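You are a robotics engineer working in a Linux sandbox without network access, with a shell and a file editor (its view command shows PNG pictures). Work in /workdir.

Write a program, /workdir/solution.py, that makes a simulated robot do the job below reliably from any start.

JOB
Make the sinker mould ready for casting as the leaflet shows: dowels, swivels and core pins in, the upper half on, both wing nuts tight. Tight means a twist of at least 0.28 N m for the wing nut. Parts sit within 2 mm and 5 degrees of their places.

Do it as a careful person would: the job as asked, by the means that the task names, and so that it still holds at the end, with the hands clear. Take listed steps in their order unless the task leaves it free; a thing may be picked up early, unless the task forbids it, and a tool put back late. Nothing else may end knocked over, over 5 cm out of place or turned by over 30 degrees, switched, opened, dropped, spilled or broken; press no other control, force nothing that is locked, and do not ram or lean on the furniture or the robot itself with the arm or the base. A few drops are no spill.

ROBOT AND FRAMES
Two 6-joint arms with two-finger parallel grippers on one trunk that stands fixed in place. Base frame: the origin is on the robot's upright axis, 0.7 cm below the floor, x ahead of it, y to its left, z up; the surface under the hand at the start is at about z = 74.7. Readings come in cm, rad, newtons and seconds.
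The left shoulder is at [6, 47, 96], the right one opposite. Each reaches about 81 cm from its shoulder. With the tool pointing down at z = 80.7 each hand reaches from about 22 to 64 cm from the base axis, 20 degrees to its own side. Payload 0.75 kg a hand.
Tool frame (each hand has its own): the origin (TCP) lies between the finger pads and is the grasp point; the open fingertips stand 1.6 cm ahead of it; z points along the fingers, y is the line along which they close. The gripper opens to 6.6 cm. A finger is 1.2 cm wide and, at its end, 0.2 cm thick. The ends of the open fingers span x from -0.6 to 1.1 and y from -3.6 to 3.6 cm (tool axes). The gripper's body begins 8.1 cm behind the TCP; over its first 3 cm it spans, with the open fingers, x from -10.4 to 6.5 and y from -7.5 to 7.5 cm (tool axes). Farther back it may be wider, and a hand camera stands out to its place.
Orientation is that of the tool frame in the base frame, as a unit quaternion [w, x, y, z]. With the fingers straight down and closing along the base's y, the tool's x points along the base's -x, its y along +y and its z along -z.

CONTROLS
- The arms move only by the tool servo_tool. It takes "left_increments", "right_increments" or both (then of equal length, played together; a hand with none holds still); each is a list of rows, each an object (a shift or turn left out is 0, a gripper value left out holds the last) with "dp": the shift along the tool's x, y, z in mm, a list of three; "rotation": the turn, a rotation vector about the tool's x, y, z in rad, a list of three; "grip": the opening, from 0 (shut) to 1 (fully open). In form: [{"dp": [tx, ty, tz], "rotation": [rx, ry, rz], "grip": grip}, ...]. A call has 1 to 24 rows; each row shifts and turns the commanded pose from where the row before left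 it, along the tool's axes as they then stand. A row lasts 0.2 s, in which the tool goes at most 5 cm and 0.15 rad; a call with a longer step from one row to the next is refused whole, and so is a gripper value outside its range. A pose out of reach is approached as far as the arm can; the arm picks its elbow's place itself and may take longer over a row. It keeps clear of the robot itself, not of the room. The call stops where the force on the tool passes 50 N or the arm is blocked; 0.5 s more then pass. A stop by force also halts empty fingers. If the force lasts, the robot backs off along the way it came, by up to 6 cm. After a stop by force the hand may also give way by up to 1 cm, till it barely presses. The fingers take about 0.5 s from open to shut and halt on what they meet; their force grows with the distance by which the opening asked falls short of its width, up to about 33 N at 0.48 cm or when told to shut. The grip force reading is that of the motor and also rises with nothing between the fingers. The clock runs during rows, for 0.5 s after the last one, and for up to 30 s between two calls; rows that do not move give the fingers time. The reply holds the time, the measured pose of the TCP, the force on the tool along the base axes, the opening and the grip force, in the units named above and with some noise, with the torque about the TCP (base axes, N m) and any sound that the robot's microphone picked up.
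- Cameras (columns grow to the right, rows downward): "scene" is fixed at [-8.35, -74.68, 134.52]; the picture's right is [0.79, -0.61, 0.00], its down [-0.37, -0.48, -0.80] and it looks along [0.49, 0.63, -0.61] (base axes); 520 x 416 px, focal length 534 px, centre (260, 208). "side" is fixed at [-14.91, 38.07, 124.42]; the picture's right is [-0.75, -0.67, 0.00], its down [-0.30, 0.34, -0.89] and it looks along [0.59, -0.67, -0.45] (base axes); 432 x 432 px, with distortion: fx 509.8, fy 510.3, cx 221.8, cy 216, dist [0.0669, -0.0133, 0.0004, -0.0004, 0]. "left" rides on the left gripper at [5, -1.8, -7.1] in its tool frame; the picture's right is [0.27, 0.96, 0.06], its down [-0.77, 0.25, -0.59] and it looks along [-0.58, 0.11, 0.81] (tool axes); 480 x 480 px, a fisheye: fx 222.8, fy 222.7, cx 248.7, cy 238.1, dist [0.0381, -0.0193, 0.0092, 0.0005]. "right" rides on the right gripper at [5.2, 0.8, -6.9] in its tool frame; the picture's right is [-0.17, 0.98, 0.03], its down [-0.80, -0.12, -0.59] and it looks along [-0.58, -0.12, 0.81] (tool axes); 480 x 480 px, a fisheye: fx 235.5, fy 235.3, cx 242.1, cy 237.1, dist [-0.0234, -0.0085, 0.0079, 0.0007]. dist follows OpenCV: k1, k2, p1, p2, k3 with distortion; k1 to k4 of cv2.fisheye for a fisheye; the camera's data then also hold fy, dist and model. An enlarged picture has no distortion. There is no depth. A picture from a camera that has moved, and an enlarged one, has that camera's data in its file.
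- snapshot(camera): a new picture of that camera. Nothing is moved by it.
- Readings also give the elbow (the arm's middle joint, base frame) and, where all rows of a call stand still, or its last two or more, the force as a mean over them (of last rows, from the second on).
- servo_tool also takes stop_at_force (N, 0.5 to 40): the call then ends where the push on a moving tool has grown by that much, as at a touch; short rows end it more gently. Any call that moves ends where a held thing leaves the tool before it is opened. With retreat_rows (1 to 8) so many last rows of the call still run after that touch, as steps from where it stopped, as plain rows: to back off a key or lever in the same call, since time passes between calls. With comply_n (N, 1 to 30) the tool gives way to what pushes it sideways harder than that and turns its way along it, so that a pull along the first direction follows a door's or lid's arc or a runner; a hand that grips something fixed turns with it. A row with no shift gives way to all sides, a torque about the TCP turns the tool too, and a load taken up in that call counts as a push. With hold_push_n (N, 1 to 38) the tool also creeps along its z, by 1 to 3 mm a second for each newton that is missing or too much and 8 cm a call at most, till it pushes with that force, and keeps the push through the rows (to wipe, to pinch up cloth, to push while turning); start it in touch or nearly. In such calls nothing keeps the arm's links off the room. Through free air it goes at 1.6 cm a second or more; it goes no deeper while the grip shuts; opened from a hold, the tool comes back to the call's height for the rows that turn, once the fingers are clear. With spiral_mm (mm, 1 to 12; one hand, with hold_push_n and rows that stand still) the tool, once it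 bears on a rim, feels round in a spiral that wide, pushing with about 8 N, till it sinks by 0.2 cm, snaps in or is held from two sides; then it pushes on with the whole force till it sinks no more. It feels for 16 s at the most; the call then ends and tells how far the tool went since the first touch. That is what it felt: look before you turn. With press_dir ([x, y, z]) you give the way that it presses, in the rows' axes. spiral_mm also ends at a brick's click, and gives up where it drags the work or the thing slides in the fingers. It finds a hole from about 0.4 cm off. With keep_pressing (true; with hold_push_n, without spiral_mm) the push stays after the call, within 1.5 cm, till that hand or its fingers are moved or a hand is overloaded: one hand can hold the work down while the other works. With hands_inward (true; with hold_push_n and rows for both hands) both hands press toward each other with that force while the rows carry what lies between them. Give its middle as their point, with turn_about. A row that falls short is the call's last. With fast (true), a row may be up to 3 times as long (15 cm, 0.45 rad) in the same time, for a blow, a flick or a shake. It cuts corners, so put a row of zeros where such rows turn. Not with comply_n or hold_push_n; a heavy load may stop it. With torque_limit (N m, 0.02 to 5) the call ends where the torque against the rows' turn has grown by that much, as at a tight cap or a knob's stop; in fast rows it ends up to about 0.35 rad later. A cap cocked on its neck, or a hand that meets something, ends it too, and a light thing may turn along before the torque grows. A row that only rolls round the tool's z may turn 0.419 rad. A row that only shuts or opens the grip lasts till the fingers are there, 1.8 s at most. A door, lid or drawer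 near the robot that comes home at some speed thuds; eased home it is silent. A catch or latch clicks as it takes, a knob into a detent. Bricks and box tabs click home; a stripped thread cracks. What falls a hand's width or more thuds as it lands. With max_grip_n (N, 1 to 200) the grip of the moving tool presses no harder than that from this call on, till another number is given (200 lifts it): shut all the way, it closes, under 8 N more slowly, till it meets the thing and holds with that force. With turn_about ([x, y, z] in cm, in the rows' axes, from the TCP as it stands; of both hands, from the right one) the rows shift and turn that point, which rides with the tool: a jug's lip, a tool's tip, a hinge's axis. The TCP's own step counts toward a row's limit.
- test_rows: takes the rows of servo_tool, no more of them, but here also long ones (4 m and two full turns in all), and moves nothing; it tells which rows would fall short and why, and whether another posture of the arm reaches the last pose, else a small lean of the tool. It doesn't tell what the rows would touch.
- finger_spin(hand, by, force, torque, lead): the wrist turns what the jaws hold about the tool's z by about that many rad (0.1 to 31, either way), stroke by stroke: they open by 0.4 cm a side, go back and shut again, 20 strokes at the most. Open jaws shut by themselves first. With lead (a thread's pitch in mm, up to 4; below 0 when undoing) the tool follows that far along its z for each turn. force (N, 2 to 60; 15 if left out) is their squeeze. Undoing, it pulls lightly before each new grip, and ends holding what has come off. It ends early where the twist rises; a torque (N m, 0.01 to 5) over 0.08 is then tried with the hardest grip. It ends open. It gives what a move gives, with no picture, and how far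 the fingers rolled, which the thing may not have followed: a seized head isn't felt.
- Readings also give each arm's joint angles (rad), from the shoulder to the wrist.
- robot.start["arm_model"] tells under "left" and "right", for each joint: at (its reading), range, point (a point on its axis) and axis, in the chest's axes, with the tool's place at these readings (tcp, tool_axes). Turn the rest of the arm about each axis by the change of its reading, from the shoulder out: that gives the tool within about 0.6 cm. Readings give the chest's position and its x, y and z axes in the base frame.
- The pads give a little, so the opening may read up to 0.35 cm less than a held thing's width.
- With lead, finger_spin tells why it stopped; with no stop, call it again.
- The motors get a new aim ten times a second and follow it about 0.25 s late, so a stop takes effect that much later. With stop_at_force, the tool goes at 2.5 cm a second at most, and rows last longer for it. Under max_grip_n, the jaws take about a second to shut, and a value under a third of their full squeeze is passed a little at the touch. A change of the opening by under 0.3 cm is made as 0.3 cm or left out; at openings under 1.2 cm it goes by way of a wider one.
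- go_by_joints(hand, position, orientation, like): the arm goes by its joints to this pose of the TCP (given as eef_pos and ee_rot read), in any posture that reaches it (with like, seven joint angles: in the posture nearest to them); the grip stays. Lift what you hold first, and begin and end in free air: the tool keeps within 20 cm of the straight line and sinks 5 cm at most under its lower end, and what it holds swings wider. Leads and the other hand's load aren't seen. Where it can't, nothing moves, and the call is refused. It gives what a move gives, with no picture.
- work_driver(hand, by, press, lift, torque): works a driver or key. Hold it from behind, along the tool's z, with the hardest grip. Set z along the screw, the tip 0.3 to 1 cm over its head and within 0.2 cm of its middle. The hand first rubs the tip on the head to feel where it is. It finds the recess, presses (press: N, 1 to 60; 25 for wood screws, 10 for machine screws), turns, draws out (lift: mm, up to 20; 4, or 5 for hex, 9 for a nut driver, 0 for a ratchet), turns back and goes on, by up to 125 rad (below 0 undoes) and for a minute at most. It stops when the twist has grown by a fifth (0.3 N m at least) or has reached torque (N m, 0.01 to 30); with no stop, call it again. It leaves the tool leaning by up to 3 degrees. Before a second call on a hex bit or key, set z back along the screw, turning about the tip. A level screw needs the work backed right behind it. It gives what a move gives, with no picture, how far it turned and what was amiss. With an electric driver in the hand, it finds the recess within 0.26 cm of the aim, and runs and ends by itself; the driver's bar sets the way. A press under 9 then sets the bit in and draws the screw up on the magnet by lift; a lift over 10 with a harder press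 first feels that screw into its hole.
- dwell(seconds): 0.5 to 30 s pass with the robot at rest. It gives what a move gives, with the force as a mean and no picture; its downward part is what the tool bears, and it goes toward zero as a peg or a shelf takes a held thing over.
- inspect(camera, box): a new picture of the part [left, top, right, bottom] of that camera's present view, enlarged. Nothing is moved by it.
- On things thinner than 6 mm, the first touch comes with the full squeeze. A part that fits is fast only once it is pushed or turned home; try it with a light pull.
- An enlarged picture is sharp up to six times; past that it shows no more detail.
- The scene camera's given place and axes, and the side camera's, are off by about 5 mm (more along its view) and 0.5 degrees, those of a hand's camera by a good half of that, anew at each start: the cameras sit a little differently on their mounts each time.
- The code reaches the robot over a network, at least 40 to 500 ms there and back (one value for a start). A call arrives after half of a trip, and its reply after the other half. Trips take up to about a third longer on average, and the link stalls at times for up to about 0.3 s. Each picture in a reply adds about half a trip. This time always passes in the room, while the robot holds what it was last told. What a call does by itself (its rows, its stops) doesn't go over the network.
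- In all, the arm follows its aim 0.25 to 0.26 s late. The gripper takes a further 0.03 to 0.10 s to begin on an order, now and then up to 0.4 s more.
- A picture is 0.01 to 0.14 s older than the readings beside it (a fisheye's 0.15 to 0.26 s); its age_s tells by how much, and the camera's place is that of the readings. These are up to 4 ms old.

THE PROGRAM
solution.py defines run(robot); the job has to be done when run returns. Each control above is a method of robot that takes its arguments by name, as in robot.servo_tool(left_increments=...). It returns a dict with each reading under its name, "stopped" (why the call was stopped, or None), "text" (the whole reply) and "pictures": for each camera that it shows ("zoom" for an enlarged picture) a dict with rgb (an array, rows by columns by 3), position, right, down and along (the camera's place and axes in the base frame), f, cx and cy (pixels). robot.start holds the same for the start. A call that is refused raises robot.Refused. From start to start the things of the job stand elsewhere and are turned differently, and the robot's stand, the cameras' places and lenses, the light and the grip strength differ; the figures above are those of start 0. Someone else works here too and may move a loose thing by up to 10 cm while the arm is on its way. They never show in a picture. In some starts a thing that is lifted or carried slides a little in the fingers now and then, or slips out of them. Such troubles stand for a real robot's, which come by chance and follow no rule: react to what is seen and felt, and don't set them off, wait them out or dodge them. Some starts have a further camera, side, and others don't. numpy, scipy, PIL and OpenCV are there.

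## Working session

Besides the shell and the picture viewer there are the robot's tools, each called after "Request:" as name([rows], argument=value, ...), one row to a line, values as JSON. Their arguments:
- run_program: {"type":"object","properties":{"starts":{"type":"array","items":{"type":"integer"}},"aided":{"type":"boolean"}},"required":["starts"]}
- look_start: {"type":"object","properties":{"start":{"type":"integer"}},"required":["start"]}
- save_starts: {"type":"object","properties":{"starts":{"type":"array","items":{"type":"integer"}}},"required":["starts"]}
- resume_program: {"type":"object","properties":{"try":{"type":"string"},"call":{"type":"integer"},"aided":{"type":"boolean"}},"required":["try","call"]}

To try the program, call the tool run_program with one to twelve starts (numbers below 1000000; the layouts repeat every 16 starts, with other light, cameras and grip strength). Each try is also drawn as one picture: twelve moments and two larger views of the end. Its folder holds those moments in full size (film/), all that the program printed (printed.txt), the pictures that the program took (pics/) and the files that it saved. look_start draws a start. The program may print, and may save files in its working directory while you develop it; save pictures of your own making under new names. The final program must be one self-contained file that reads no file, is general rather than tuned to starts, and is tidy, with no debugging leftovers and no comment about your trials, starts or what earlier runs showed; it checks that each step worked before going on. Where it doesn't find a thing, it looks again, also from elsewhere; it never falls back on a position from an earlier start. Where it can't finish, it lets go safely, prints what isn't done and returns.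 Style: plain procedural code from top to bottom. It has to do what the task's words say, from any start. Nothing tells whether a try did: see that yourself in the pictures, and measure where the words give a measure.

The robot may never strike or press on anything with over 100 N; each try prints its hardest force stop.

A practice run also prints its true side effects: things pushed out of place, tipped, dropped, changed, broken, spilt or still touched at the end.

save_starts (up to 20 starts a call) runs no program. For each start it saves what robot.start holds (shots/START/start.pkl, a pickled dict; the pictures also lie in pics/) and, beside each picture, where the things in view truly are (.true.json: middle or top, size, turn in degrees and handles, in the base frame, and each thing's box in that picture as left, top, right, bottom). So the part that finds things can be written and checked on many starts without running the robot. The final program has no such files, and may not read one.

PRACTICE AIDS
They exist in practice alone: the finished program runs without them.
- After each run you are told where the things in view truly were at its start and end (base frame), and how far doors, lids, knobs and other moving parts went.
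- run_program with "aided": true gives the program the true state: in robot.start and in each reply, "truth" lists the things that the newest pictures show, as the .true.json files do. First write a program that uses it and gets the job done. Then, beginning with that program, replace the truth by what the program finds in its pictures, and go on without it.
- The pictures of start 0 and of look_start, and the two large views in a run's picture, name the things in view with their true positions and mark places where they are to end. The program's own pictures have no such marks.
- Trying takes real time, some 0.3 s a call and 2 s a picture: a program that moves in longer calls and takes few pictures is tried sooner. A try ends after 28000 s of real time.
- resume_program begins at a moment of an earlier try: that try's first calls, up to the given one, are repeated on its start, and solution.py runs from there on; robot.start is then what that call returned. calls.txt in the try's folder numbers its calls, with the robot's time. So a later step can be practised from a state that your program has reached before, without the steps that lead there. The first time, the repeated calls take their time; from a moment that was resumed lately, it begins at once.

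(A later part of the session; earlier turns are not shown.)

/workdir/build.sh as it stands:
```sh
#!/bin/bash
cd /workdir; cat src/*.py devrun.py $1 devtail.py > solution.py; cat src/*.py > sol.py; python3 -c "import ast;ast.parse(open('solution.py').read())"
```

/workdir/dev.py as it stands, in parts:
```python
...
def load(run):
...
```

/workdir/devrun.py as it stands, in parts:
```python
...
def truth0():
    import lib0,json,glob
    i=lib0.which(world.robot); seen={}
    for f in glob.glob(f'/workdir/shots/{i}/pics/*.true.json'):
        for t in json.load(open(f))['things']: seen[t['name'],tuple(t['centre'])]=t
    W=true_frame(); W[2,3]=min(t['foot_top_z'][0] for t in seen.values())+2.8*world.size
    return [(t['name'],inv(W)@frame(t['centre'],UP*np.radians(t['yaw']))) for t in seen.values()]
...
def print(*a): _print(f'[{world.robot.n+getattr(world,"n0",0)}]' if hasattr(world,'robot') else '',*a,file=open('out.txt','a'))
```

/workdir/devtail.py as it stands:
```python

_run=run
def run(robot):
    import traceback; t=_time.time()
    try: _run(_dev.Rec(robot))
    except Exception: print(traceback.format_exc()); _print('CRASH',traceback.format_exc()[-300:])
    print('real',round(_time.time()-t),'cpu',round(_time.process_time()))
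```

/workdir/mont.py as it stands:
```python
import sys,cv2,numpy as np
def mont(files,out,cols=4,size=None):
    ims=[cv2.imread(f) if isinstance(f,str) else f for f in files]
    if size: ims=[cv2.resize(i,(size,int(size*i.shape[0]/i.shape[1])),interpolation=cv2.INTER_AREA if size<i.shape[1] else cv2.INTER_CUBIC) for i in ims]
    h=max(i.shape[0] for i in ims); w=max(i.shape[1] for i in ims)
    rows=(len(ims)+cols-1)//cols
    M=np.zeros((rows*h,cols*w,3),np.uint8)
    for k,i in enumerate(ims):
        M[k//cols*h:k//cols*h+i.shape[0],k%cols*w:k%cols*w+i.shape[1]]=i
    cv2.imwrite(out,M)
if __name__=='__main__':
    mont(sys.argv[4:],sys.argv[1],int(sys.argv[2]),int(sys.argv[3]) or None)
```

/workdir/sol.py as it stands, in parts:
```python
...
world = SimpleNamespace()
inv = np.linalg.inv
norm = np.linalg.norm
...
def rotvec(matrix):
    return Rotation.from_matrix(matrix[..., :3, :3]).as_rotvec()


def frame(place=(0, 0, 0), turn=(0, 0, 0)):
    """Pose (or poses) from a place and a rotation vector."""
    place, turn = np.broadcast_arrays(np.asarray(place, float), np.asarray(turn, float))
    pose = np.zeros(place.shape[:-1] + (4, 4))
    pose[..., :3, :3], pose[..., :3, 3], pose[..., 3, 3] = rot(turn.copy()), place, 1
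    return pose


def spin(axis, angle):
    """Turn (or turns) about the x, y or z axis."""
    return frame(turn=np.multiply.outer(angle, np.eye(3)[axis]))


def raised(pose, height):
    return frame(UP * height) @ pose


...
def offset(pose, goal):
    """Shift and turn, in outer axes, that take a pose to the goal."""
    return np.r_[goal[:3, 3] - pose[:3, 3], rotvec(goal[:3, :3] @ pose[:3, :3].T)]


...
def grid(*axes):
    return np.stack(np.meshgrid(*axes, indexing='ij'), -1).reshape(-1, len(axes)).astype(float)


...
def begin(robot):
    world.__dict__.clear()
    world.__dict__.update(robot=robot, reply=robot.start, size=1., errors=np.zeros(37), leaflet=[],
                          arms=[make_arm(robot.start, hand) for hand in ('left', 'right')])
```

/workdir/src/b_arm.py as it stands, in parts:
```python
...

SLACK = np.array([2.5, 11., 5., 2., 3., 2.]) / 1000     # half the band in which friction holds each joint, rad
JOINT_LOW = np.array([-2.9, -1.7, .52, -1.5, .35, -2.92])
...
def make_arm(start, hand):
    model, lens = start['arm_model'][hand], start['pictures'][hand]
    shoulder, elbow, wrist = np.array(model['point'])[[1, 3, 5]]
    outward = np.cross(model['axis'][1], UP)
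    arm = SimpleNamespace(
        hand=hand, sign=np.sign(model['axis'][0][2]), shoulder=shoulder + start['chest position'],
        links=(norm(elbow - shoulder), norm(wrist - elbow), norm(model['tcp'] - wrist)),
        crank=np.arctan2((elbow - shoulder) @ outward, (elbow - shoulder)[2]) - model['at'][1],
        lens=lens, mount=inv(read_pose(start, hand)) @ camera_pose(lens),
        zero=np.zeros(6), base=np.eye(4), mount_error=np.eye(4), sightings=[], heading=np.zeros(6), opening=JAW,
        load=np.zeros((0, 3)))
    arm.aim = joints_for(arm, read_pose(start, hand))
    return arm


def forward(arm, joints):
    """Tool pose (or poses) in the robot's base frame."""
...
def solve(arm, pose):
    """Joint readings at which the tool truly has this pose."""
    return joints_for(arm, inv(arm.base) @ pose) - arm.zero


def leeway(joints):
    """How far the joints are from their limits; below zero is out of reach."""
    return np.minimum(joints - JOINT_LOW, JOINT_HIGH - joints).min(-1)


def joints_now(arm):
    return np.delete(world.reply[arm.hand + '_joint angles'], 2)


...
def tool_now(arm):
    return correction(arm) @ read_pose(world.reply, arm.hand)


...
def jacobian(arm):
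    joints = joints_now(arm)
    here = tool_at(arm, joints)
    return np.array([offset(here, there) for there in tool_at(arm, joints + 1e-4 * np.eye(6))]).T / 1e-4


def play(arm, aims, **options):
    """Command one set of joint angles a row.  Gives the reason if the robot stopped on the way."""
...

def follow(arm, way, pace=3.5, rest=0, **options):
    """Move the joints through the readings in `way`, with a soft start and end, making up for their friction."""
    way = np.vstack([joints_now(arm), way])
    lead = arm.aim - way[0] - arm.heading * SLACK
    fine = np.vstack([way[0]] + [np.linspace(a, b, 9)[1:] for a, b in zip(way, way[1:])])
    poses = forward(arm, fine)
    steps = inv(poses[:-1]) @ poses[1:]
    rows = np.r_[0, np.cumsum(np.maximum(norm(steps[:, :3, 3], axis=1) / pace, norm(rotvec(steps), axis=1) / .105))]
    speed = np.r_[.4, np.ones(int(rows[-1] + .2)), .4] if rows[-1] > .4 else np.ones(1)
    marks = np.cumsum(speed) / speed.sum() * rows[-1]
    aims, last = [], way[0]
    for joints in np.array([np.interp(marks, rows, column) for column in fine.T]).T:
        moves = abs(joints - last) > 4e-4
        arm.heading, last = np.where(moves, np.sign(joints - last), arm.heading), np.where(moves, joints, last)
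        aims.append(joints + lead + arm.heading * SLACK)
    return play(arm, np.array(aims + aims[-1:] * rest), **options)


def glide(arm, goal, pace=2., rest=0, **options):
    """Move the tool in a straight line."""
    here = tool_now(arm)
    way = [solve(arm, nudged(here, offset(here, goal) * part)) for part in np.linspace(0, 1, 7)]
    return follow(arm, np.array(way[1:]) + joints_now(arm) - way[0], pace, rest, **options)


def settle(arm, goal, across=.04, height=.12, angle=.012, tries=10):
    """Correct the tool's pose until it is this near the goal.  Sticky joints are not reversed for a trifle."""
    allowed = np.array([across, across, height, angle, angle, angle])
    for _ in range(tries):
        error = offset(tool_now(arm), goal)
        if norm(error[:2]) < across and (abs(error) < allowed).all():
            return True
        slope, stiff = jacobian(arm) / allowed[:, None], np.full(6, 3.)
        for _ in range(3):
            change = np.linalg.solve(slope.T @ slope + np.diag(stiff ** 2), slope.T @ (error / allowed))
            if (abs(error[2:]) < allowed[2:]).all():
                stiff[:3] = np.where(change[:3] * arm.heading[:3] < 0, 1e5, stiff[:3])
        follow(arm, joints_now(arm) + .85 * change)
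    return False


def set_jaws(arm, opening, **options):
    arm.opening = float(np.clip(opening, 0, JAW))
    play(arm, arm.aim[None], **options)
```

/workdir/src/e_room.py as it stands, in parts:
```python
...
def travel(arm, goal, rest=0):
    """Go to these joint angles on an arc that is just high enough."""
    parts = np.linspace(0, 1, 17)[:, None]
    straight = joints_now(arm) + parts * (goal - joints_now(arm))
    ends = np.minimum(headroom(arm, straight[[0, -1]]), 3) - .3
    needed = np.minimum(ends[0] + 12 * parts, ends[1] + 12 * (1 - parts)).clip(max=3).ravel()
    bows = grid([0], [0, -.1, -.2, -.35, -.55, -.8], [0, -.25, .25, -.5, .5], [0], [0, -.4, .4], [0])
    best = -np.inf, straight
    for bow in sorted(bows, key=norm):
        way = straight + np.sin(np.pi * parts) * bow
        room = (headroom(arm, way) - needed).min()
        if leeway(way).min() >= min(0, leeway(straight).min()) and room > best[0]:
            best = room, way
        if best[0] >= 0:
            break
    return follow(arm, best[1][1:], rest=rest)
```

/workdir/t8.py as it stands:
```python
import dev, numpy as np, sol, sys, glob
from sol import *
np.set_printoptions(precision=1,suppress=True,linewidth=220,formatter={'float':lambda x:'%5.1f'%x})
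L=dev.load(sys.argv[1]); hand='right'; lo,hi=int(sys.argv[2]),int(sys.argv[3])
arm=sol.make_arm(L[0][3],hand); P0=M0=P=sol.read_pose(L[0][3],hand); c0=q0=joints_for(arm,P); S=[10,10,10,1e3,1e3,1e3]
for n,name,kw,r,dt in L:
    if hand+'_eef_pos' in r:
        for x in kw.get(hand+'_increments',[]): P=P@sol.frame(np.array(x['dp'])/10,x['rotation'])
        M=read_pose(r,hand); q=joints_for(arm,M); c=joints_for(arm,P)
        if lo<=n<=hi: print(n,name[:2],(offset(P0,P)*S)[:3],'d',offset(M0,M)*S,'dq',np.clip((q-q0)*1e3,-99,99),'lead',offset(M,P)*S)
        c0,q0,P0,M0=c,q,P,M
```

```bash
cd /workdir && python3 t8.py 10 1 100 | cut -c1-9,28-160
```

```text
1 se [108 [111.6 251.6 -172.8  -4.0  -6.0   2.0] dq [ 99.0  99.0 -99.0  -0.3 -99.0  99.0] lead [ -3.5   2.8   2.1   9.9  -6.1  -2.4]
2 se [ -0[  0.3   0.3   0.0   2.0   0.0  -0.0] dq [ -0.5   0.8  -1.4   1.6  -0.6  -0.7] lead [ -3.8   2.5   2.1   7.9  -6.1  -2.4]
3 se [ -0[  0.0   0.0   0.0   0.0   0.0   0.0] dq [  0.0   0.0   0.0   0.0   0.0   0.0] lead [ -3.8   2.5   2.1   7.9  -6.1  -2.4]
4 se [ -0[  0.0   0.0   0.0   0.0   0.0   0.0] dq [  0.0   0.0   0.0   0.0   0.0   0.0] lead [ -3.8   2.5   2.1   7.9  -6.1  -2.4]
5 se [ -0[  0.0   0.0   0.0   0.0   0.0   0.0] dq [  0.0   0.0   0.0   0.0   0.0   0.0] lead [ -3.8   2.5   2.1   7.9  -6.1  -2.4]
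6 se [ -0[  0.0   0.0   0.0   0.0   0.0   0.0] dq [  0.0   0.0   0.0   0.0   0.0   0.0] lead [ -3.8   2.5   2.1   7.9  -6.1  -2.4]
7 se [ -0[  0.0   0.0   0.0   0.0   0.0   0.0] dq [  0.0   0.0   0.0   0.0   0.0   0.0] lead [ -3.8   2.5   2.1   7.9  -6.1  -2.4]
8 se [ -0[  0.0   0.0   0.0   0.0   0.0   0.0] dq [  0.0   0.0   0.0   0.0   0.0   0.0] lead [ -3.8   2.5   2.1   7.9  -6.1  -2.4]
9 se [ -0[  0.0   0.0   0.0   0.0   0.0   0.0] dq [  0.0   0.0   0.0   0.0   0.0   0.0] lead [ -3.8   2.5   2.1   7.9  -6.1  -2.4]
10 se [ - [  0.0   0.0   0.0   0.0   0.0   0.0] dq [  0.0   0.0   0.0   0.0   0.0   0.0] lead [ -3.8   2.5   2.1   7.9  -6.1  -2.4]
11 se [ - [  0.0   0.0   0.0   0.0   0.0   0.0] dq [  0.0   0.0   0.0   0.0   0.0   0.0] lead [ -3.8   2.5   2.1   7.9  -6.1  -2.4]
12 se [ - [  0.0   0.0   0.0   0.0   0.0   0.0] dq [  0.0   0.0   0.0   0.0   0.0   0.0] lead [ -3.8   2.5   2.1   7.9  -6.1  -2.4]
13 se [ - [  0.0   0.0   0.0   0.0   0.0   0.0] dq [  0.0   0.0   0.0   0.0   0.0   0.0] lead [ -3.8   2.5   2.1   7.9  -6.1  -2.4]
14 se [ - [  0.0   0.0   0.0   0.0   0.0   0.0] dq [  0.0   0.0   0.0   0.0   0.0   0.0] lead [ -3.8   2.5   2.1   7.9  -6.1  -2.4]
15 se [ - [  0.0   0.0   0.0   0.0   0.0   0.0] dq [  0.0   0.0   0.0   0.0   0.0   0.0] lead [ -3.8   2.5   2.1   7.9  -6.1  -2.4]
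16 se [ - [  0.0   0.0   0.0   0.0   0.0   0.0] dq [  0.0   0.0   0.0   0.0   0.0   0.0] lead [ -3.8   2.5   2.1   7.9  -6.1  -2.4]
17 se [ - [  0.0   0.0   0.0   0.0  -2.0   0.0] dq [  0.5  -1.4   2.5  -1.2  -2.7   0.6] lead [ -3.9   2.5   2.1   7.9  -4.1  -2.4]
18 se [ - [  0.0   0.0   0.0   0.0   0.0   0.0] dq [  0.0   0.0   0.0   0.0   0.0   0.0] lead [ -3.9   2.5   2.1   7.9  -4.1  -2.4]
19 se [ - [  0.0   0.0   0.0   0.0   0.0   0.0] dq [  0.0   0.0   0.0   0.0   0.0   0.0] lead [ -3.9   2.5   2.1   7.9  -4.1  -2.4]
20 se [ - [  0.0   0.0   0.0   0.0   0.0   0.0] dq [  0.0   0.0   0.0   0.0   0.0   0.0] lead [ -3.9   2.5   2.1   7.9  -4.1  -2.4]
21 se [ - [  0.0   0.0   0.0   0.0   0.0   0.0] dq [  0.0   0.0   0.0   0.0   0.0   0.0] lead [ -4.0   2.5   2.1   7.9  -4.1  -2.4]
22 se [ - [ -0.1   0.1   0.0  -0.0  -0.0  -2.0] dq [  0.3  -0.1   0.1   0.0  -0.1   2.3] lead [ -4.0   2.4   2.1   7.9  -4.1  -0.4]
23 se [   [ -0.1   0.3   0.1   0.0   0.0   2.0] dq [  0.6   0.4  -1.0  -0.0   0.6  -1.4] lead [ -3.8   2.1   2.0   7.9  -4.1  -2.4]
24 se [ - [ -0.2   0.2   0.0   0.0   0.0   0.0] dq [  0.5  -0.2   0.3   0.0  -0.1   0.5] lead [ -3.7   1.9   2.0   7.9  -4.1  -2.4]
25 se [   [ -0.9   0.7   0.0   0.0   0.0   0.0] dq [  2.1  -1.3   2.3   0.0  -1.0   2.1] lead [ -2.7   1.2   2.0   7.9  -4.1  -2.4]
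26 se [ - [  0.0   0.0   0.0   0.0   0.0   0.0] dq [  0.0   0.0   0.0   0.0   0.0   0.0] lead [ -2.8   1.2   2.0   7.9  -4.1  -2.4]
27 se [   [  0.0   0.0  -0.1   0.0   0.0   0.0] dq [  0.0   0.1   0.2  -0.0  -0.3   0.0] lead [ -2.7   1.2   2.1   7.9  -4.1  -2.4]
28 se [ - [  0.0   0.0   0.0   0.0   0.0   0.0] dq [  0.0   0.0   0.0   0.0   0.0   0.0] lead [ -2.8   1.2   2.1   7.9  -4.1  -2.4]
29 se [   [ -0.3  -0.2  -0.4  -2.0  -0.0   0.0] dq [  0.6  -0.3   1.8  -1.6  -0.4   0.9] lead [ -2.4   1.4   2.5   9.9  -4.1  -2.4]
30 se [ - [  0.0   0.4  -0.2  -0.0  -0.0  -2.0] dq [  0.6   1.2  -1.5   0.0   0.3   2.6] lead [ -2.5   1.0   2.7   9.9  -4.1  -0.4]
31 se [   [ -0.5   0.3  -0.5   0.0   0.0   2.0] dq [  1.0  -0.6   2.8  -0.0  -2.2  -1.0] lead [ -1.9   0.7   3.2   9.9  -4.1  -2.4]
32 se [ - [  0.0   0.0   0.0   0.0   0.0   0.0] dq [  0.0   0.0   0.0   0.0   0.0   0.0] lead [ -2.0   0.7   3.2   9.9  -4.1  -2.4]
33 se [   [  0.0   0.0   0.0   0.0   0.0   0.0] dq [  0.0   0.0   0.0   0.0   0.0   0.0] lead [ -1.9   0.7   3.2   9.9  -4.1  -2.4]
34 se [ - [  0.0   0.0   0.0   0.0   0.0   0.0] dq [  0.0   0.0   0.0   0.0   0.0   0.0] lead [ -2.0   0.7   3.2   9.9  -4.1  -2.4]
35 se [   [  0.0   0.0   0.0   0.0   0.0   0.0] dq [  0.0   0.0   0.0   0.0   0.0   0.0] lead [ -1.9   0.7   3.2   9.9  -4.1  -2.4]
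36 go [   [ -0.4  -0.2  -3.6  -4.0   6.0  -2.0] dq [ -0.0   6.7   0.2   0.5   0.3   1.9] lead [ -1.5   0.9   6.8  13.9 -10.1  -0.4]
37 go [   [  0.0  -0.1  -0.2   0.0   0.0   0.0] dq [ -0.1  -0.1   0.9  -0.0  -0.8  -0.1] lead [ -1.5   1.0   7.0  13.9 -10.1  -0.4]
38 go [   [ -0.9  -0.6  -1.2  -4.0   4.0  -0.0] dq [  0.4   1.0   2.3  -0.7   2.3   0.5] lead [ -0.6   1.6   8.2  17.9 -14.1  -0.5]
39 go [   [ -0.1   0.0  -0.1  -0.0   2.0  -0.0] dq [ -0.3   1.1  -1.6   1.2   2.1  -0.5] lead [ -0.5   1.6   8.3  17.9 -16.1  -0.5]
40 go [   [ -0.9  -0.7  -1.4  -2.0   4.0  -0.0] dq [ -0.3  -0.2   5.1   0.8  -0.6  -0.4] lead [  0.4   2.3   9.7  19.9 -20.1  -0.5]
41 go [   [  0.0   0.0   0.0   0.0   0.0   0.0] dq [  0.0   0.0   0.0   0.0   0.0   0.0] lead [  0.4   2.3   9.7  19.9 -20.1  -0.5]
42 go [   [ -1.4  -1.1  -2.2  -4.0   2.0   0.0] dq [  0.7  -2.6  12.3  -2.0  -5.6   1.0] lead [  1.8   3.4  11.9  23.9 -22.1  -0.5]
43 go [   [  0.0   0.0   0.0   0.0   0.0   0.0] dq [  0.0   0.0   0.0   0.0   0.0   0.0] lead [  1.8   3.4  11.9  23.9 -22.1  -0.5]
44 go [   [ -0.9  -0.2  -2.2  -2.0   4.0  -0.0] dq [  0.4   1.8   4.3   0.9  -1.7   0.3] lead [  2.7   3.6  14.1  25.9 -26.1  -0.5]
45 go [   [  0.0   0.0   0.0   0.0   0.0   0.0] dq [  0.0   0.0   0.0   0.0   0.0   0.0] lead [  2.7   3.6  14.1  25.9 -26.1  -0.5]
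46 go [   [ -0.8   0.4  -0.4   0.0   0.0   0.0] dq [  1.5  -1.4   3.8   0.1  -2.4   1.5] lead [  3.5   3.2  14.5  25.9 -26.1  -0.5]
47 go [   [  0.0   0.0   0.0   0.0   0.0   0.0] dq [  0.0   0.0   0.0   0.0   0.0   0.0] lead [  3.5   3.2  14.5  25.9 -26.1  -0.5]
48 go [   [ -1.3  -0.3  -2.8  -2.0   4.0  -0.0] dq [  0.7   0.8   8.2   0.9  -4.6   0.6] lead [  4.8   3.5  17.3  27.9 -30.1  -0.5]
49 go [   [  0.0   0.0   0.0   0.0   0.0   0.0] dq [  0.0   0.0   0.0   0.0   0.0   0.0] lead [  4.8   3.5  17.3  27.9 -30.1  -0.5]
50 go [   [ -1.0   0.3  -0.9  -2.0   2.0   0.0] dq [  1.7   0.5   2.2  -0.3   0.1   1.8] lead [  5.8   3.2  18.2  29.9 -32.1  -0.5]
51 go [   [ -0.3  -0.3  -0.5  -2.0  -0.0   0.0] dq [  0.5  -0.3   2.3  -1.6  -0.8   0.8] lead [  6.1   3.5  18.7  31.9 -32.1  -0.5]
52 go [   [ -0.7  -0.3  -1.2   0.0   0.0   0.0] dq [  0.4  -2.1   7.9   0.0  -5.8   0.4] lead [  6.8   3.8  19.9  31.9 -32.1  -0.5]
53 go [   [ -1.3   0.1  -1.6  -2.0   4.0  -0.0] dq [  1.3   1.0   3.8   0.9  -0.4   1.2] lead [  8.1   3.7  21.5  33.9 -36.1  -0.5]
54 go [   [  0.0   0.0   0.0   0.0   0.0   0.0] dq [  0.0   0.0   0.0   0.0   0.0   0.0] lead [  8.1   3.7  21.5  33.9 -36.1  -0.5]
55 go [   [ -0.9  -0.7  -1.8  -2.0   2.0   0.0] dq [  0.1  -0.8   7.7  -0.4  -4.1   0.2] lead [  9.0   4.4  23.3  35.9 -38.1  -0.5]
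56 go [   [ -0.1   0.0  -0.2   0.0   0.0   0.0] dq [  0.1  -0.2   1.0   0.0  -0.8   0.1] lead [  9.1   4.4  23.5  35.9 -38.1  -0.5]
57 go [   [ -0.8   0.7   0.0   0.0   0.0   0.0] dq [  2.0  -0.8   1.5   0.1  -0.7   2.0] lead [  9.9   3.7  23.5  35.9 -38.1  -0.5]
58 go [   [  0.0   0.0   0.0   0.0   0.0   0.0] dq [  0.0   0.0   0.0   0.0   0.0   0.0] lead [  9.9   3.7  23.5  35.9 -38.1  -0.5]
59 go [   [ -1.0  -0.6   0.0   0.0   0.0   0.0] dq [  0.3  -4.7   8.5   0.0  -3.8   0.3] lead [ 10.9   4.3  23.5  35.9 -38.1  -0.5]
60 se [ - [  0.0   0.1   0.0   0.0   0.0   0.0] dq [  0.1   0.3  -0.5   0.0   0.2   0.1] lead [ 10.4   4.2  23.5  35.9 -38.1  -0.5]
61 se [ - [ -1.0   0.6   0.4   0.0   0.0   0.0] dq [  2.1  -2.0   2.3   0.1  -0.3   2.0] lead [ 10.9   3.6  23.1  35.9 -38.1  -0.5]
62 se [ - [ -1.5  -0.9   0.4  -0.0   2.0  -0.0] dq [ -0.1  -6.1   9.6   1.2  -2.0  -0.3] lead [ 11.9   4.5  22.7  35.9 -40.1  -0.5]
63 se [ - [ -0.2   0.3  -0.1  -2.0  -2.0   0.1] dq [  1.7  -0.1   0.5  -2.7  -0.7   2.3] lead [ 11.6   4.2  22.8  37.9 -38.1  -0.5]
64 se [ - [ -0.4  -0.1  -0.7   0.0   0.0   0.0] dq [  0.3  -0.9   4.0   0.0  -3.1   0.3] lead [ 11.5   4.3  23.5  37.9 -38.1  -0.5]
65 se [ - [  0.0   0.0   0.1   0.0   0.0   0.0] dq [  0.0  -0.1  -0.2   0.0   0.3  -0.0] lead [ 11.0   4.3  23.4  37.9 -38.1  -0.5]
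66 se [ - [ -1.2   0.6   0.1   2.0   2.0  -0.1] dq [  1.2  -2.1   3.5   2.9  -1.0   0.7] lead [ 11.7   3.7  23.3  35.9 -40.1  -0.5]
67 se [ - [  0.0   0.0   0.0   0.0   0.0   0.0] dq [  0.0   0.0   0.0   0.0   0.0   0.0] lead [ 11.2   3.7  23.3  35.9 -40.1  -0.5]
68 se [ - [ -0.3  -0.1   0.2   0.0  -2.0   2.0] dq [  0.7  -2.6   4.0  -1.3  -2.9  -1.1] lead [ 11.0   3.8  23.1  35.9 -38.1  -2.5]
69 se [ - [ -0.8  -0.7   0.5   0.0   0.0   0.0] dq [ -0.1  -4.7   6.7  -0.0  -2.0  -0.1] lead [ 11.3   4.5  22.6  35.9 -38.1  -2.5]
70 se [ - [ -0.4   0.0  -0.9   0.0   0.0   0.0] dq [  0.5  -0.4   3.8   0.0  -3.4   0.5] lead [ 11.2   4.5  23.5  35.9 -38.1  -2.5]
71 se [ - [  0.0   0.0   0.0   0.0   0.0   0.0] dq [  0.0   0.0   0.0   0.0   0.0   0.0] lead [ 10.7   4.5  23.5  35.9 -38.1  -2.5]
72 se [ - [ -1.0   0.8   0.2   0.0   0.0   0.0] dq [  2.4  -1.3   1.7   0.1  -0.3   2.4] lead [ 11.2   3.7  23.3  35.9 -38.1  -2.5]
73 se [ - [ -0.2  -0.2   0.2   0.0   0.0   0.0] dq [ -0.1  -1.3   1.6  -0.0  -0.3  -0.1] lead [ 10.9   3.9  23.1  35.9 -38.1  -2.5]
74 se [ - [ -0.3  -0.2   0.3   0.0   0.0   0.0] dq [  0.1  -1.7   2.0   0.0  -0.3   0.1] lead [ 10.7   4.1  22.8  35.9 -38.1  -2.5]
75 se [ - [ -0.3  -0.3   0.4   0.0   0.0   0.0] dq [ -0.1  -2.0   2.2  -0.0  -0.2  -0.1] lead [ 10.5   4.4  22.4  35.9 -38.1  -2.5]
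76 se [ - [ -1.1   0.6   0.7   0.0   0.0   0.0] dq [  2.2  -2.5   2.2   0.1   0.4   2.2] lead [ 11.1   3.8  21.7  35.9 -38.1  -2.5]
77 se [ - [ -0.9   0.5  -0.6   0.0   0.0   0.0] dq [  1.8  -1.0   3.8   0.1  -2.8   1.8] lead [ 11.5   3.3  22.3  35.9 -38.1  -2.5]
78 se [ - [  0.0  -0.1  -0.4   0.0   0.0   0.0] dq [ -0.1   0.1   1.1  -0.0  -1.3  -0.1] lead [ 11.0   3.4  22.7  35.9 -38.1  -2.5]
79 se [ - [ -0.6  -0.3  -0.1   0.0   0.0   0.0] dq [  0.3  -2.5   4.7   0.0  -2.3   0.3] lead [ 11.1   3.7  22.8  35.9 -38.1  -2.5]
80 se [ - [  0.0   0.0  -0.1   0.0  -2.0   0.0] dq [  0.5  -1.1   2.3  -1.2  -2.7   0.7] lead [ 10.6   3.7  22.9  35.9 -36.1  -2.5]
81 se [ - [ -1.5  -0.4   0.6   0.0   0.0   0.0] dq [  1.2  -6.0   8.7   0.1  -2.7   1.2] lead [ 11.6   4.1  22.3  35.9 -36.1  -2.5]
82 se [ - [ -1.7  -0.1  -0.6  -0.0   2.0  -0.0] dq [  1.4  -3.5   8.4   1.3  -3.3   1.2] lead [ 12.8   4.2  22.9  35.9 -38.1  -2.5]
83 se [ - [  0.2   0.1   0.6   0.0  -2.0   0.0] dq [  0.4  -0.9  -0.4  -1.3  -0.2   0.7] lead [ 12.1   4.1  22.3  35.9 -36.1  -2.5]
84 se [ - [ -1.3  -0.4  -0.5  -0.0   2.0  -0.0] dq [  0.5  -3.1   7.4   1.3  -2.7   0.2] lead [ 12.9   4.5  22.8  35.9 -38.1  -2.5]
85 se [ - [ -1.0   0.7   0.5   0.0  -2.0   0.0] dq [  2.8  -2.9   3.5  -1.1  -2.1   3.0] lead [ 13.4   3.8  22.3  35.9 -36.1  -2.5]
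86 se [ - [ -0.8  -0.8  -0.2  -0.0   2.0  -0.0] dq [ -0.7  -2.9   5.9   1.2  -1.4  -1.0] lead [ 13.7   4.6  22.5  35.9 -38.1  -2.5]
87 se [ - [ -1.8  -0.3   0.6   0.0   0.0   0.0] dq [  1.8  -6.6   9.5   0.1  -3.0   1.7] lead [ 15.0   4.9  21.9  35.9 -38.1  -2.5]
88 se [ - [ -0.6   0.9   0.4   2.0  -2.0  -2.0] dq [  2.0  -2.1   2.3   0.4  -3.0   3.9] lead [ 15.1   4.0  21.5  33.9 -36.1  -0.5]
89 se [ - [ -0.9   0.6   0.0  -2.0  -0.0   0.0] dq [  2.6  -0.2   0.4  -1.4   1.1   2.9] lead [ 15.5   3.4  21.5  35.9 -36.1  -0.5]
90 se [ - [ -1.5  -1.4  -0.2   0.0   0.0   0.0] dq [ -0.3  -7.4  13.8  -0.0  -6.4  -0.2] lead [ 16.5   4.8  21.7  35.9 -36.1  -0.5]
91 se [ - [ -0.7  -0.5   0.3   0.0   0.0   0.0] dq [  0.1  -3.5   5.1   0.0  -1.6   0.1] lead [ 16.7   5.3  21.4  35.9 -36.1  -0.5]
92 se [ - [ -1.4   2.2   0.2   0.0   0.0   0.0] dq [  5.1   1.0  -2.4   0.3   1.5   5.0] lead [ 17.6   3.1  21.2  35.9 -36.1  -0.5]
93 se [ - [ -1.4  -1.2  -1.0   0.0   0.0   0.0] dq [ -0.1  -5.8  13.7  -0.0  -7.9  -0.0] lead [ 18.5   4.3  22.2  35.9 -36.1  -0.5]
94 se [ - [ -0.3   0.3   0.5   0.0   0.0   0.0] dq [  0.8  -0.6  -0.6   0.0   1.2   0.8] lead [ 18.3   4.0  21.7  35.9 -36.1  -0.5]
95 se [ - [ -0.7  -0.4   0.3   0.0   0.0   0.0] dq [  0.3  -3.2   4.6   0.0  -1.4   0.3] lead [ 18.5   4.4  21.4  35.9 -36.1  -0.5]
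96 se [ - [ -0.6   0.5  -0.6   0.0   0.0   0.0] dq [  1.5   0.1   1.9   0.1  -2.0   1.5] lead [ 18.6   3.9  22.0  35.9 -36.1  -0.5]
97 se [ - [ -2.4  -0.1   0.5   0.0   0.0   0.0] dq [  2.9  -7.4  11.3   0.2  -3.9   2.9] lead [ 20.5   4.0  21.5  35.9 -36.1  -0.5]
98 se [ - [ -0.8   0.7   0.8   0.0  -2.0   0.0] dq [  2.6  -2.5   1.6  -1.2  -0.6   2.9] lead [ 20.8   3.3  20.8  35.9 -34.1  -0.5]
99 se [ - [ -0.7  -0.8  -0.2  -0.0   2.0  -0.0] dq [ -0.8  -2.5   5.1   1.3  -1.1  -1.1] lead [ 21.0   4.1  21.0  35.9 -36.1  -0.5]
```

```bash
cd /workdir && python3 - <<'E'
p='/workdir/src/b_arm.py'; s=open(p).read()
a=s.index('def follow'); b=s.index('def glide')
s=s[:a]+'''def follow(arm, way, pace=3.5, rest=0, **options):
    """Move the joints through the readings in `way`, with a soft start and end.  A joint is commanded ahead by its
    friction while it is to move, and to the middle of its friction band while it is to stand."""
    way = np.vstack([joints_now(arm), way])
    lead = arm.aim - way[0] - arm.heading * arm.slack
    fine = np.vstack([way[0]] + [np.linspace(a, b, 9)[1:] for a, b in zip(way, way[1:])])
    poses = forward(arm, fine + lead)
    steps = inv(poses[:-1]) @ poses[1:]
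    rows = np.r_[0, np.cumsum(np.maximum(norm(steps[:, :3, 3], axis=1) / pace, norm(rotvec(steps), axis=1) / .1))]
    speed = np.r_[.4, np.ones(int(rows[-1] + .2)), .4] if rows[-1] > .4 else np.ones(1)
    marks = np.cumsum(speed) / speed.sum() * rows[-1]
    joints = np.array([np.interp(marks, rows, column) for column in fine.T]).T
    headings = np.clip(np.diff(joints, axis=0, prepend=way[:1]) / 1e-3, -1, 1)
    aims, arm.heading = joints + lead + headings * arm.slack, headings[-1]
    return play(arm, np.r_[aims, aims[[-1] * rest]], **options)


'''+s[b:]
a=s.index('def settle'); b=s.index('def set_jaws')
s=s[:a]+'''def nudge(arm, error, allowed):
    """Work off a small error of the tool's pose with the wrist, and with no more of the sticky big joints than needed."""
    slope, wanted = jacobian(arm) / allowed[:, None], error / allowed
    for free in sorted(grid(*[[0, 1]] * 3, *[[1]] * 3), key=sum):
        change = np.linalg.lstsq(slope * free * [[8], [8], [1], [1], [1], [1]], wanted * [8, 8, 1, 1, 1, 1], rcond=1e-9)[0]
        if abs(wanted - slope @ change).max() < .9:
            break
    follow(arm, joints_now(arm) + change * world.gain)


def settle(arm, goal, across=.05, height=.15, angle=.02, tries=12):
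    """Correct the tool's pose until it is this near the goal."""
    allowed = np.array([across, across, height, angle, angle, angle])
    for _ in range(tries):
        error = offset(tool_now(arm), goal)
        if norm(error[:2]) < across and (abs(error) < allowed).all():
            return True
        nudge(arm, error, allowed)
    return False


'''+s[b:]
s=s.replace("load=np.zeros((0, 3)))","load=np.zeros((0, 3)), slack=SLACK)")
open(p,'w').write(s)
E
cat > x2.py <<'E'
def wiggle(arm):
    out=[]; mid=arm.aim.copy()
    for k in range(6):
        sg=(-1)**k*np.array([1,1,-1,1,1,1])
        play(arm,np.linspace(arm.aim,mid+sg*np.array([.01,.025,.02,.015,.015,.015]),4)[1:]); out.append((arm.aim-joints_now(arm))*sg)
    arm.heading=sg; out=np.array(out)
    return out.mean(0)
def run(robot):
    begin(robot); world.base=np.eye(4); rng=np.random.default_rng(int(robot.start['left_eef_pos'][0]*100))
    arm=world.arms[1]; follow(world.arms[0],np.array([0,-.3,2.1,0,1.2,0]))
    for k in range(9):
        for _ in range(1000):
            G=frame(rng.uniform([35,-40,86],[48,10,87]))@spin(2,rng.uniform(-3,3))@spin(1,np.pi+rng.uniform(-.4,.4))
            if leeway(solve(arm,G))>.03 and leeway(solve(arm,raised(G,3)))>.03: break
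        follow(arm,solve(arm,raised(G,8))); w=wiggle(arm); print('w',w*1e3,'r',norm((G[:3,3]-arm.shoulder)[:2]).round(),joints_now(arm)[2])
        for f,world.gain in ((.6,1),(.85,.7),(.85,1)):
            arm.slack=w*f
            follow(arm,solve(arm,raised(G,4))+rng.normal(0,.02,6))
            glide(arm,raised(G,1)); out=[offset(tool_now(arm),raised(G,1))[:3]*10]
            for j in range(10):
                if settle(arm,raised(G,1),.04,tries=1): break
                out.append(offset(tool_now(arm),raised(G,1))[:3]*10)
            o2=[]
            for j in range(5):
                e=offset(tool_now(arm),G); z=e[2]; e[2]=-.2; nudge(arm,e,np.array([.04,.04,.1,.02,.02,.02])); o2.append((offset(tool_now(arm),G)[:3]-[0,0,z])*10)
            print('V',f,world.gain,len(out)-1,'|',' '.join('%.1f,%.1f'%(norm(o[:2]),o[2]) for o in out),'|',' '.join('%.1f,%.1f'%(norm(o[:2]),o[2]) for o in o2))
        glide(arm,raised(G,8))
E
./build.sh x2.py
```

```text
(no output)
```

Request:
run_program(starts=[3,6], aided=true)

```text
start 3: the program ran to its end; ended at 565 s after 430 calls; force stops 0; side effects: none; picture: runs/011_start3/film.png
truly, at the start (base frame, cm): upper mould half middle [52.2, 28.9, 74.5], turned 14.0 degrees; black dowel pin middle [54.2, -8.2, 75.6], turned -140.0 degrees; black dowel pin middle [44.9, 7.4, 75.1], turned -118.0 degrees; brass swivel middle [46.0, 14.1, 74.0], turned 4.0 degrees; brass swivel middle [37.8, 19.4, 74.0], turned -158.0 degrees; brass swivel middle [59.4, 16.4, 74.0], turned 116.0 degrees; red core pin middle [46.0, -17.4, 74.3], turned 97.0 degrees; red core pin middle [67.1, -31.4, 74.3], turned -178.0 degrees; wing nut middle [40.9, -4.4, 74.6], turned 148.0 degrees; wing nut middle [42.4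, -10.8, 74.6], turned 57.0 degrees; dowel block middle [58.9, -17.6, 74.3], turned -92.0 degrees
truly, at the end (base frame, cm): upper mould half middle [52.2, 28.9, 74.5], turned 14.0 degrees; black dowel pin middle [44.9, 7.4, 75.1], turned -118.0 degrees; brass swivel middle [46.0, 14.1, 74.0], turned 4.0 degrees; brass swivel middle [37.8, 19.4, 74.0], turned -158.0 degrees; brass swivel middle [59.4, 16.4, 74.0], turned 116.0 degrees; red core pin middle [46.0, -17.4, 74.3], turned 97.0 degrees; red core pin middle [67.1, -31.4, 74.3], turned -178.0 degrees; wing nut middle [40.9, -4.4, 74.6], turned 148.0 degrees; wing nut middle [42.4, -10.8, 74.6], turned 57.0 degrees; dowel block middle [58.9, -17.6, 74.3], turned -92.0 degrees; blue jig pack middle [50.0, -48.6, 74.4], turned -51.0 degrees; red hook tin middle [35.1, -54.5, 74.4], turned -110.0 degrees; silver thumb nut middle [63.2, 59.3, 74.5], turned -41.0 degrees; white postal box inner wall middle [45.2, -64.5, 73.7], turned to -0.0 degrees (shut 90.0, open 0.0); white postal box wall top middle [44.9, -67.6, 73.7], turned to -0.0 degrees (shut 90.0, open 0.0)
truly, parts that move: white postal box inner wall turns from 90 (shut) to 0 (open) degrees: -0 at the start, -0 to -0 on the way, -0 at the end; white postal box wall top turns from 90 (shut) to 0 (open) degrees: -0 at the start, -0 to -0 on the way, -0 at the end

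start 6: the program ran to its end; ended at 489 s after 399 calls; force stops 0; side effects: none; picture: runs/011_start6/film.png
truly, at the start (base frame, cm): upper mould half middle [46.8, 10.3, 74.2], turned -11.0 degrees; black dowel pin middle [41.9, -12.9, 74.8], turned -3.0 degrees; black dowel pin middle [60.3, -28.9, 74.8], turned 151.0 degrees; brass swivel middle [58.2, -22.2, 73.7], turned 140.0 degrees; brass swivel middle [28.4, -21.2, 73.7], turned -73.0 degrees; brass swivel middle [61.2, -35.7, 73.7], turned -136.0 degrees; red core pin middle [44.7, -7.7, 74.0], turned -115.0 degrees; red core pin middle [38.0, -19.0, 74.0], turned -131.0 degrees; wing nut middle [31.0, -5.4, 74.3], turned -104.0 degrees; wing nut middle [30.3, -16.6, 74.3], turned 163.0 degrees; dowel block middle [51.5, -31.0, 74.0], turned -53.0 degrees; red hook tin middle [25.1, -57.6, 74.1], turned -57.0 degrees
truly, at the end (base frame, cm): upper mould half middle [46.8, 10.3, 74.2], turned -11.0 degrees; black dowel pin middle [41.9, -12.9, 74.8], turned -3.0 degrees; black dowel pin middle [60.3, -28.9, 74.8], turned 151.0 degrees; brass swivel middle [58.2, -22.2, 73.7], turned 140.0 degrees; brass swivel middle [28.4, -21.2, 73.7], turned -73.0 degrees; brass swivel middle [61.2, -35.7, 73.7], turned -136.0 degrees; red core pin middle [44.7, -7.7, 74.0], turned -115.0 degrees; red core pin middle [38.0, -19.0, 74.0], turned -131.0 degrees; wing nut middle [31.0, -5.4, 74.3], turned -104.0 degrees; wing nut middle [30.3, -16.6, 74.3], turned 163.0 degrees; dowel block middle [51.5, -31.0, 74.0], turned -53.0 degrees; silver thumb nut middle [60.3, 45.6, 74.3], turned -154.0 degrees; leaflet middle [81.1, -12.9, 86.5], turned -104.0 degrees
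CRASH  15, in g
    try: r=f(**kw)
           ~^^^^^^
           ~~~~~~~~~~~~^^
Refused: row 1 steps farther than a row can; nothing moved
```

```bash
cd /workdir && grep -h ' w ' runs/011*/out.txt; cat > t9.py <<'E'
import sys,glob,numpy as np
R={}
for f in glob.glob(f'runs/{sys.argv[1]}*/out.txt'):
    for l in open(f):
        if ' V ' in l:
            a,b,c=l.split('|'); a=a.split(); R.setdefault(tuple(a[2:-1]),[]).append((int(a[-1]),[list(map(float,x.split(','))) for x in b.split()],[list(map(float,x.split(','))) for x in c.split()]))
for k,v in R.items():
    d=np.array([x[2] for x in v]); e=np.array(sum([x[1][2:] for x in v],[]))
    print(k,sorted(x[0] for x in v),'settling rms',np.sqrt((e**2).mean(0)).round(2),'descent lateral',np.sqrt((d[...,0]**2).mean(0)).round(2),'dz',d[...,1].mean(0).round(1),d[...,1].std().round(1))
E
python3 t9.py 011; grep -h ' V ' runs/011*/out.txt | head -12
```

```text
[8] w [ 1.167 14.333  9.     3.167  3.5    2.167] r 46.0 1.26
[51] w [ 1.833 14.667  3.333  2.667  1.167  1.5  ] r 55.0 0.6
[110] w [0.5   8.667 7.5   5.167 2.5   0.167] r 34.0 2.039
[154] w [ 1.833 16.5   11.333  3.5    5.5    3.167] r 50.0 1.208
[196] w [ 1.333 17.167  8.5    4.333  4.     5.333] r 48.0 0.731
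[232] w [ 1.5   15.667  5.333  2.833  2.833  1.333] r 54.0 0.525
[284] w [ 0.833 15.    11.167  4.167  6.     0.5  ] r 47.0 1.367
[336] w [ 1.333 14.     7.5    4.     3.333  2.833] r 47.0 1.365
[384] w [-0.333 12.167  8.167  4.167  3.     0.833] r 41.0 1.627
[8] w [ 2.667 20.167 11.333  3.     5.333  2.167] r 54.0 0.768
[59] w [ 2.833 20.667 12.     3.5    7.     3.   ] r 53.0 0.716
[106] w [ 2.333 12.667  7.167  3.167  2.5    1.333] r 48.0 1.648
[146] w [ 3.167 10.833  7.333  2.333  2.167  2.833] r 42.0 1.963
[189] w [ 2.5   14.5   10.667  3.833  5.333  3.333] r 48.0 1.689
[238] w [ 2.833 13.167  7.     2.667  4.167  4.667] r 47.0 1.55
[288] w [ 1.5   13.833  8.333  5.167  5.333  1.833] r 41.0 1.529
[330] w [ 3.    12.667  8.     2.333  4.167  4.5  ] r 45.0 1.599
[381] w [ 1.833 27.333 52.667  3.667 28.     0.333] r 56.0 0.22
('0.6', '1') [1, 1, 2, 2, 3, 3, 4, 6, 6, 6, 7, 7, 7, 10, 10, 10, 10, 10] settling rms [2.29 6.75] descent lateral [1.24 0.97 1.6  1.57 1.15] dz [1.5 2.3 1.8 1.7 1.7] 1.2
('0.85', '0.7') [0, 0, 1, 1, 3, 4, 4, 4, 5, 6, 6, 7, 8, 10, 10, 10, 10] settling rms [0.92 1.12] descent lateral [0.91 0.73 0.67 0.92 0.8 ] dz [1.2 1.2 1.4 1.8 1.9] 1.1
('0.85', '1') [1, 1, 2, 2, 5, 5, 6, 7, 8, 9, 10, 10, 10, 10, 10, 10, 10] settling rms [1.09 1.51] descent lateral [1.19 0.67 0.97 0.87 0.71] dz [1.7 1.8 2.1 1.7 2. ] 1.3
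[19] V 0.6 1 4 | 1.7,-0.9 0.6,0.8 0.6,0.9 0.5,0.6 0.3,0.4 | 0.7,0.8 0.5,2.3 0.5,2.9 0.3,1.8 0.9,1.2
[30] V 0.85 0.7 4 | 1.0,-2.4 0.6,-0.5 1.5,-0.5 0.5,-0.7 0.3,-0.6 | 0.4,3.3 0.2,0.4 0.7,1.0 0.8,0.1 0.5,1.9
[42] V 0.85 1 5 | 2.5,-0.8 1.2,-0.5 0.5,-0.6 1.7,-2.1 0.9,0.7 0.2,0.5 | 1.0,0.8 0.3,3.0 0.2,0.2 0.7,2.9 0.8,3.9
[68] V 0.6 1 10 | 0.9,-8.3 0.9,-1.2 0.8,4.3 2.8,3.3 1.1,-2.3 1.5,-1.5 0.7,1.6 2.2,0.4 0.7,0.1 1.5,0.8 0.2,-0.4 | 1.2,2.3 0.5,4.0 1.2,1.6 1.2,1.5 0.7,0.2
[85] V 0.85 0.7 10 | 2.9,-8.3 0.9,-2.7 0.6,0.2 1.0,2.1 1.3,-0.4 0.6,1.3 1.0,1.9 1.0,-3.0 0.4,2.0 1.5,2.0 0.3,-0.8 | 1.1,0.2 1.1,0.7 0.4,3.5 0.4,0.0 0.7,1.3
[101] V 0.85 1 9 | 1.4,-5.2 1.2,-3.1 0.7,2.5 0.7,0.0 1.3,-1.0 0.8,-0.8 0.7,-0.8 0.9,-2.6 1.1,0.6 0.3,0.9 | 0.9,3.2 0.4,-0.6 0.3,6.5 0.7,0.8 0.1,0.8
[120] V 0.6 1 3 | 1.3,-0.2 0.8,-0.5 1.1,-0.4 0.2,-0.7 | 1.1,2.4 0.5,2.3 0.2,2.3 1.2,1.8 2.2,3.3
[133] V 0.85 0.7 6 | 1.7,-2.8 1.4,-1.6 0.6,-0.9 1.6,-1.0 1.0,-0.9 1.1,-0.2 0.1,0.1 | 0.4,1.0 0.4,1.0 1.3,1.1 0.9,2.4 0.3,2.4
[145] V 0.85 1 5 | 0.8,-2.4 0.7,0.5 1.2,1.3 1.5,0.3 1.5,1.0 0.1,0.6 | 0.7,0.5 0.1,2.5 0.9,2.6 0.5,2.2 0.3,1.6
[163] V 0.6 1 2 | 1.2,0.4 0.5,0.8 0.3,0.8 | 1.7,0.1 0.9,3.5 0.3,2.6 0.3,1.1 0.2,2.9
[174] V 0.85 0.7 4 | 1.1,1.5 1.1,-0.6 1.4,-0.9 1.0,-0.9 0.1,0.0 | 1.2,1.7 0.4,0.7 0.8,2.5 0.3,1.8 0.5,1.7
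[188] V 0.85 1 7 | 0.9,0.8 1.1,1.8 2.0,-2.6 0.9,1.7 1.2,-2.6 1.1,2.3 0.8,-0.5 0.3,-1.0 | 0.6,2.5 0.1,1.7 0.1,0.9 0.5,1.4 0.5,2.0
```

```bash
cd /workdir && python3 - <<'E'
p='/workdir/src/b_arm.py'; s=open(p).read()
s=s.replace("load=np.zeros((0, 3)), slack=SLACK)","load=np.zeros((0, 3)))").replace('arm.slack','SLACK').replace('change * world.gain','.7 * change')
s=s.replace("[2.5, 11., 5., 2., 3., 2.]","[1.7, 11.5, 7, 3, 3.2, 2]")
open(p,'w').write(s)
p='/workdir/src/e_room.py'; s=open(p).read()
s=s.replace("    return follow(arm, best[1][1:], rest=rest)","    arm.aim = joints_now(arm) + arm.heading * SLACK\n    return follow(arm, best[1][1:], rest=rest)")
open(p,'w').write(s)
E
cat >> devrun.py <<'E'
def restore(robot,run):
    import glob
    for f in glob.glob(f'/workdir/runs/{run:03d}_*/ck_*.pkl'):
        n=int(f.split('ck_')[1].split('_')[0])
        for e in _dev.load(f.split('/ck_')[0]):
            if e[0]==n and 'time_s' in e[3] and max(abs(np.subtract(e[3][h+'_eef_pos'],robot.start[h+'_eef_pos'])).max() for h in ('left','right'))<.3 and abs(e[3]['time_s']-robot.start['time_s'])<5:
                world.__dict__.update(_pk.load(open(f,'rb')),robot=robot,reply=robot.start); world.layout=int(f.split('_start')[1].split('/')[0])%16; print('restored',f); return
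    raise RuntimeError('no checkpoint')
E
sed -i 's/i=lib0.which(world.robot); seen={}/i=world.layout if hasattr(world,"layout") else lib0.which(world.robot); seen={}/' devrun.py
cat > t8.py <<'E'
import dev,cv2,sys
from mont import mont
L=dev.load('runs/008_start0'); pic={e[0]:e[3]['pictures']['zoom'] for e in L if e[1]=='inspect'}
g=[pic[e[0]]['file'] for e in L if e[1]=='note' and e[2]['tag'] and e[2]['tag'][0]!='grip']
print(len(g)); mont(g,'tmp/m2.png',4,400)
E
python3 t8.py
```

```text
20
```

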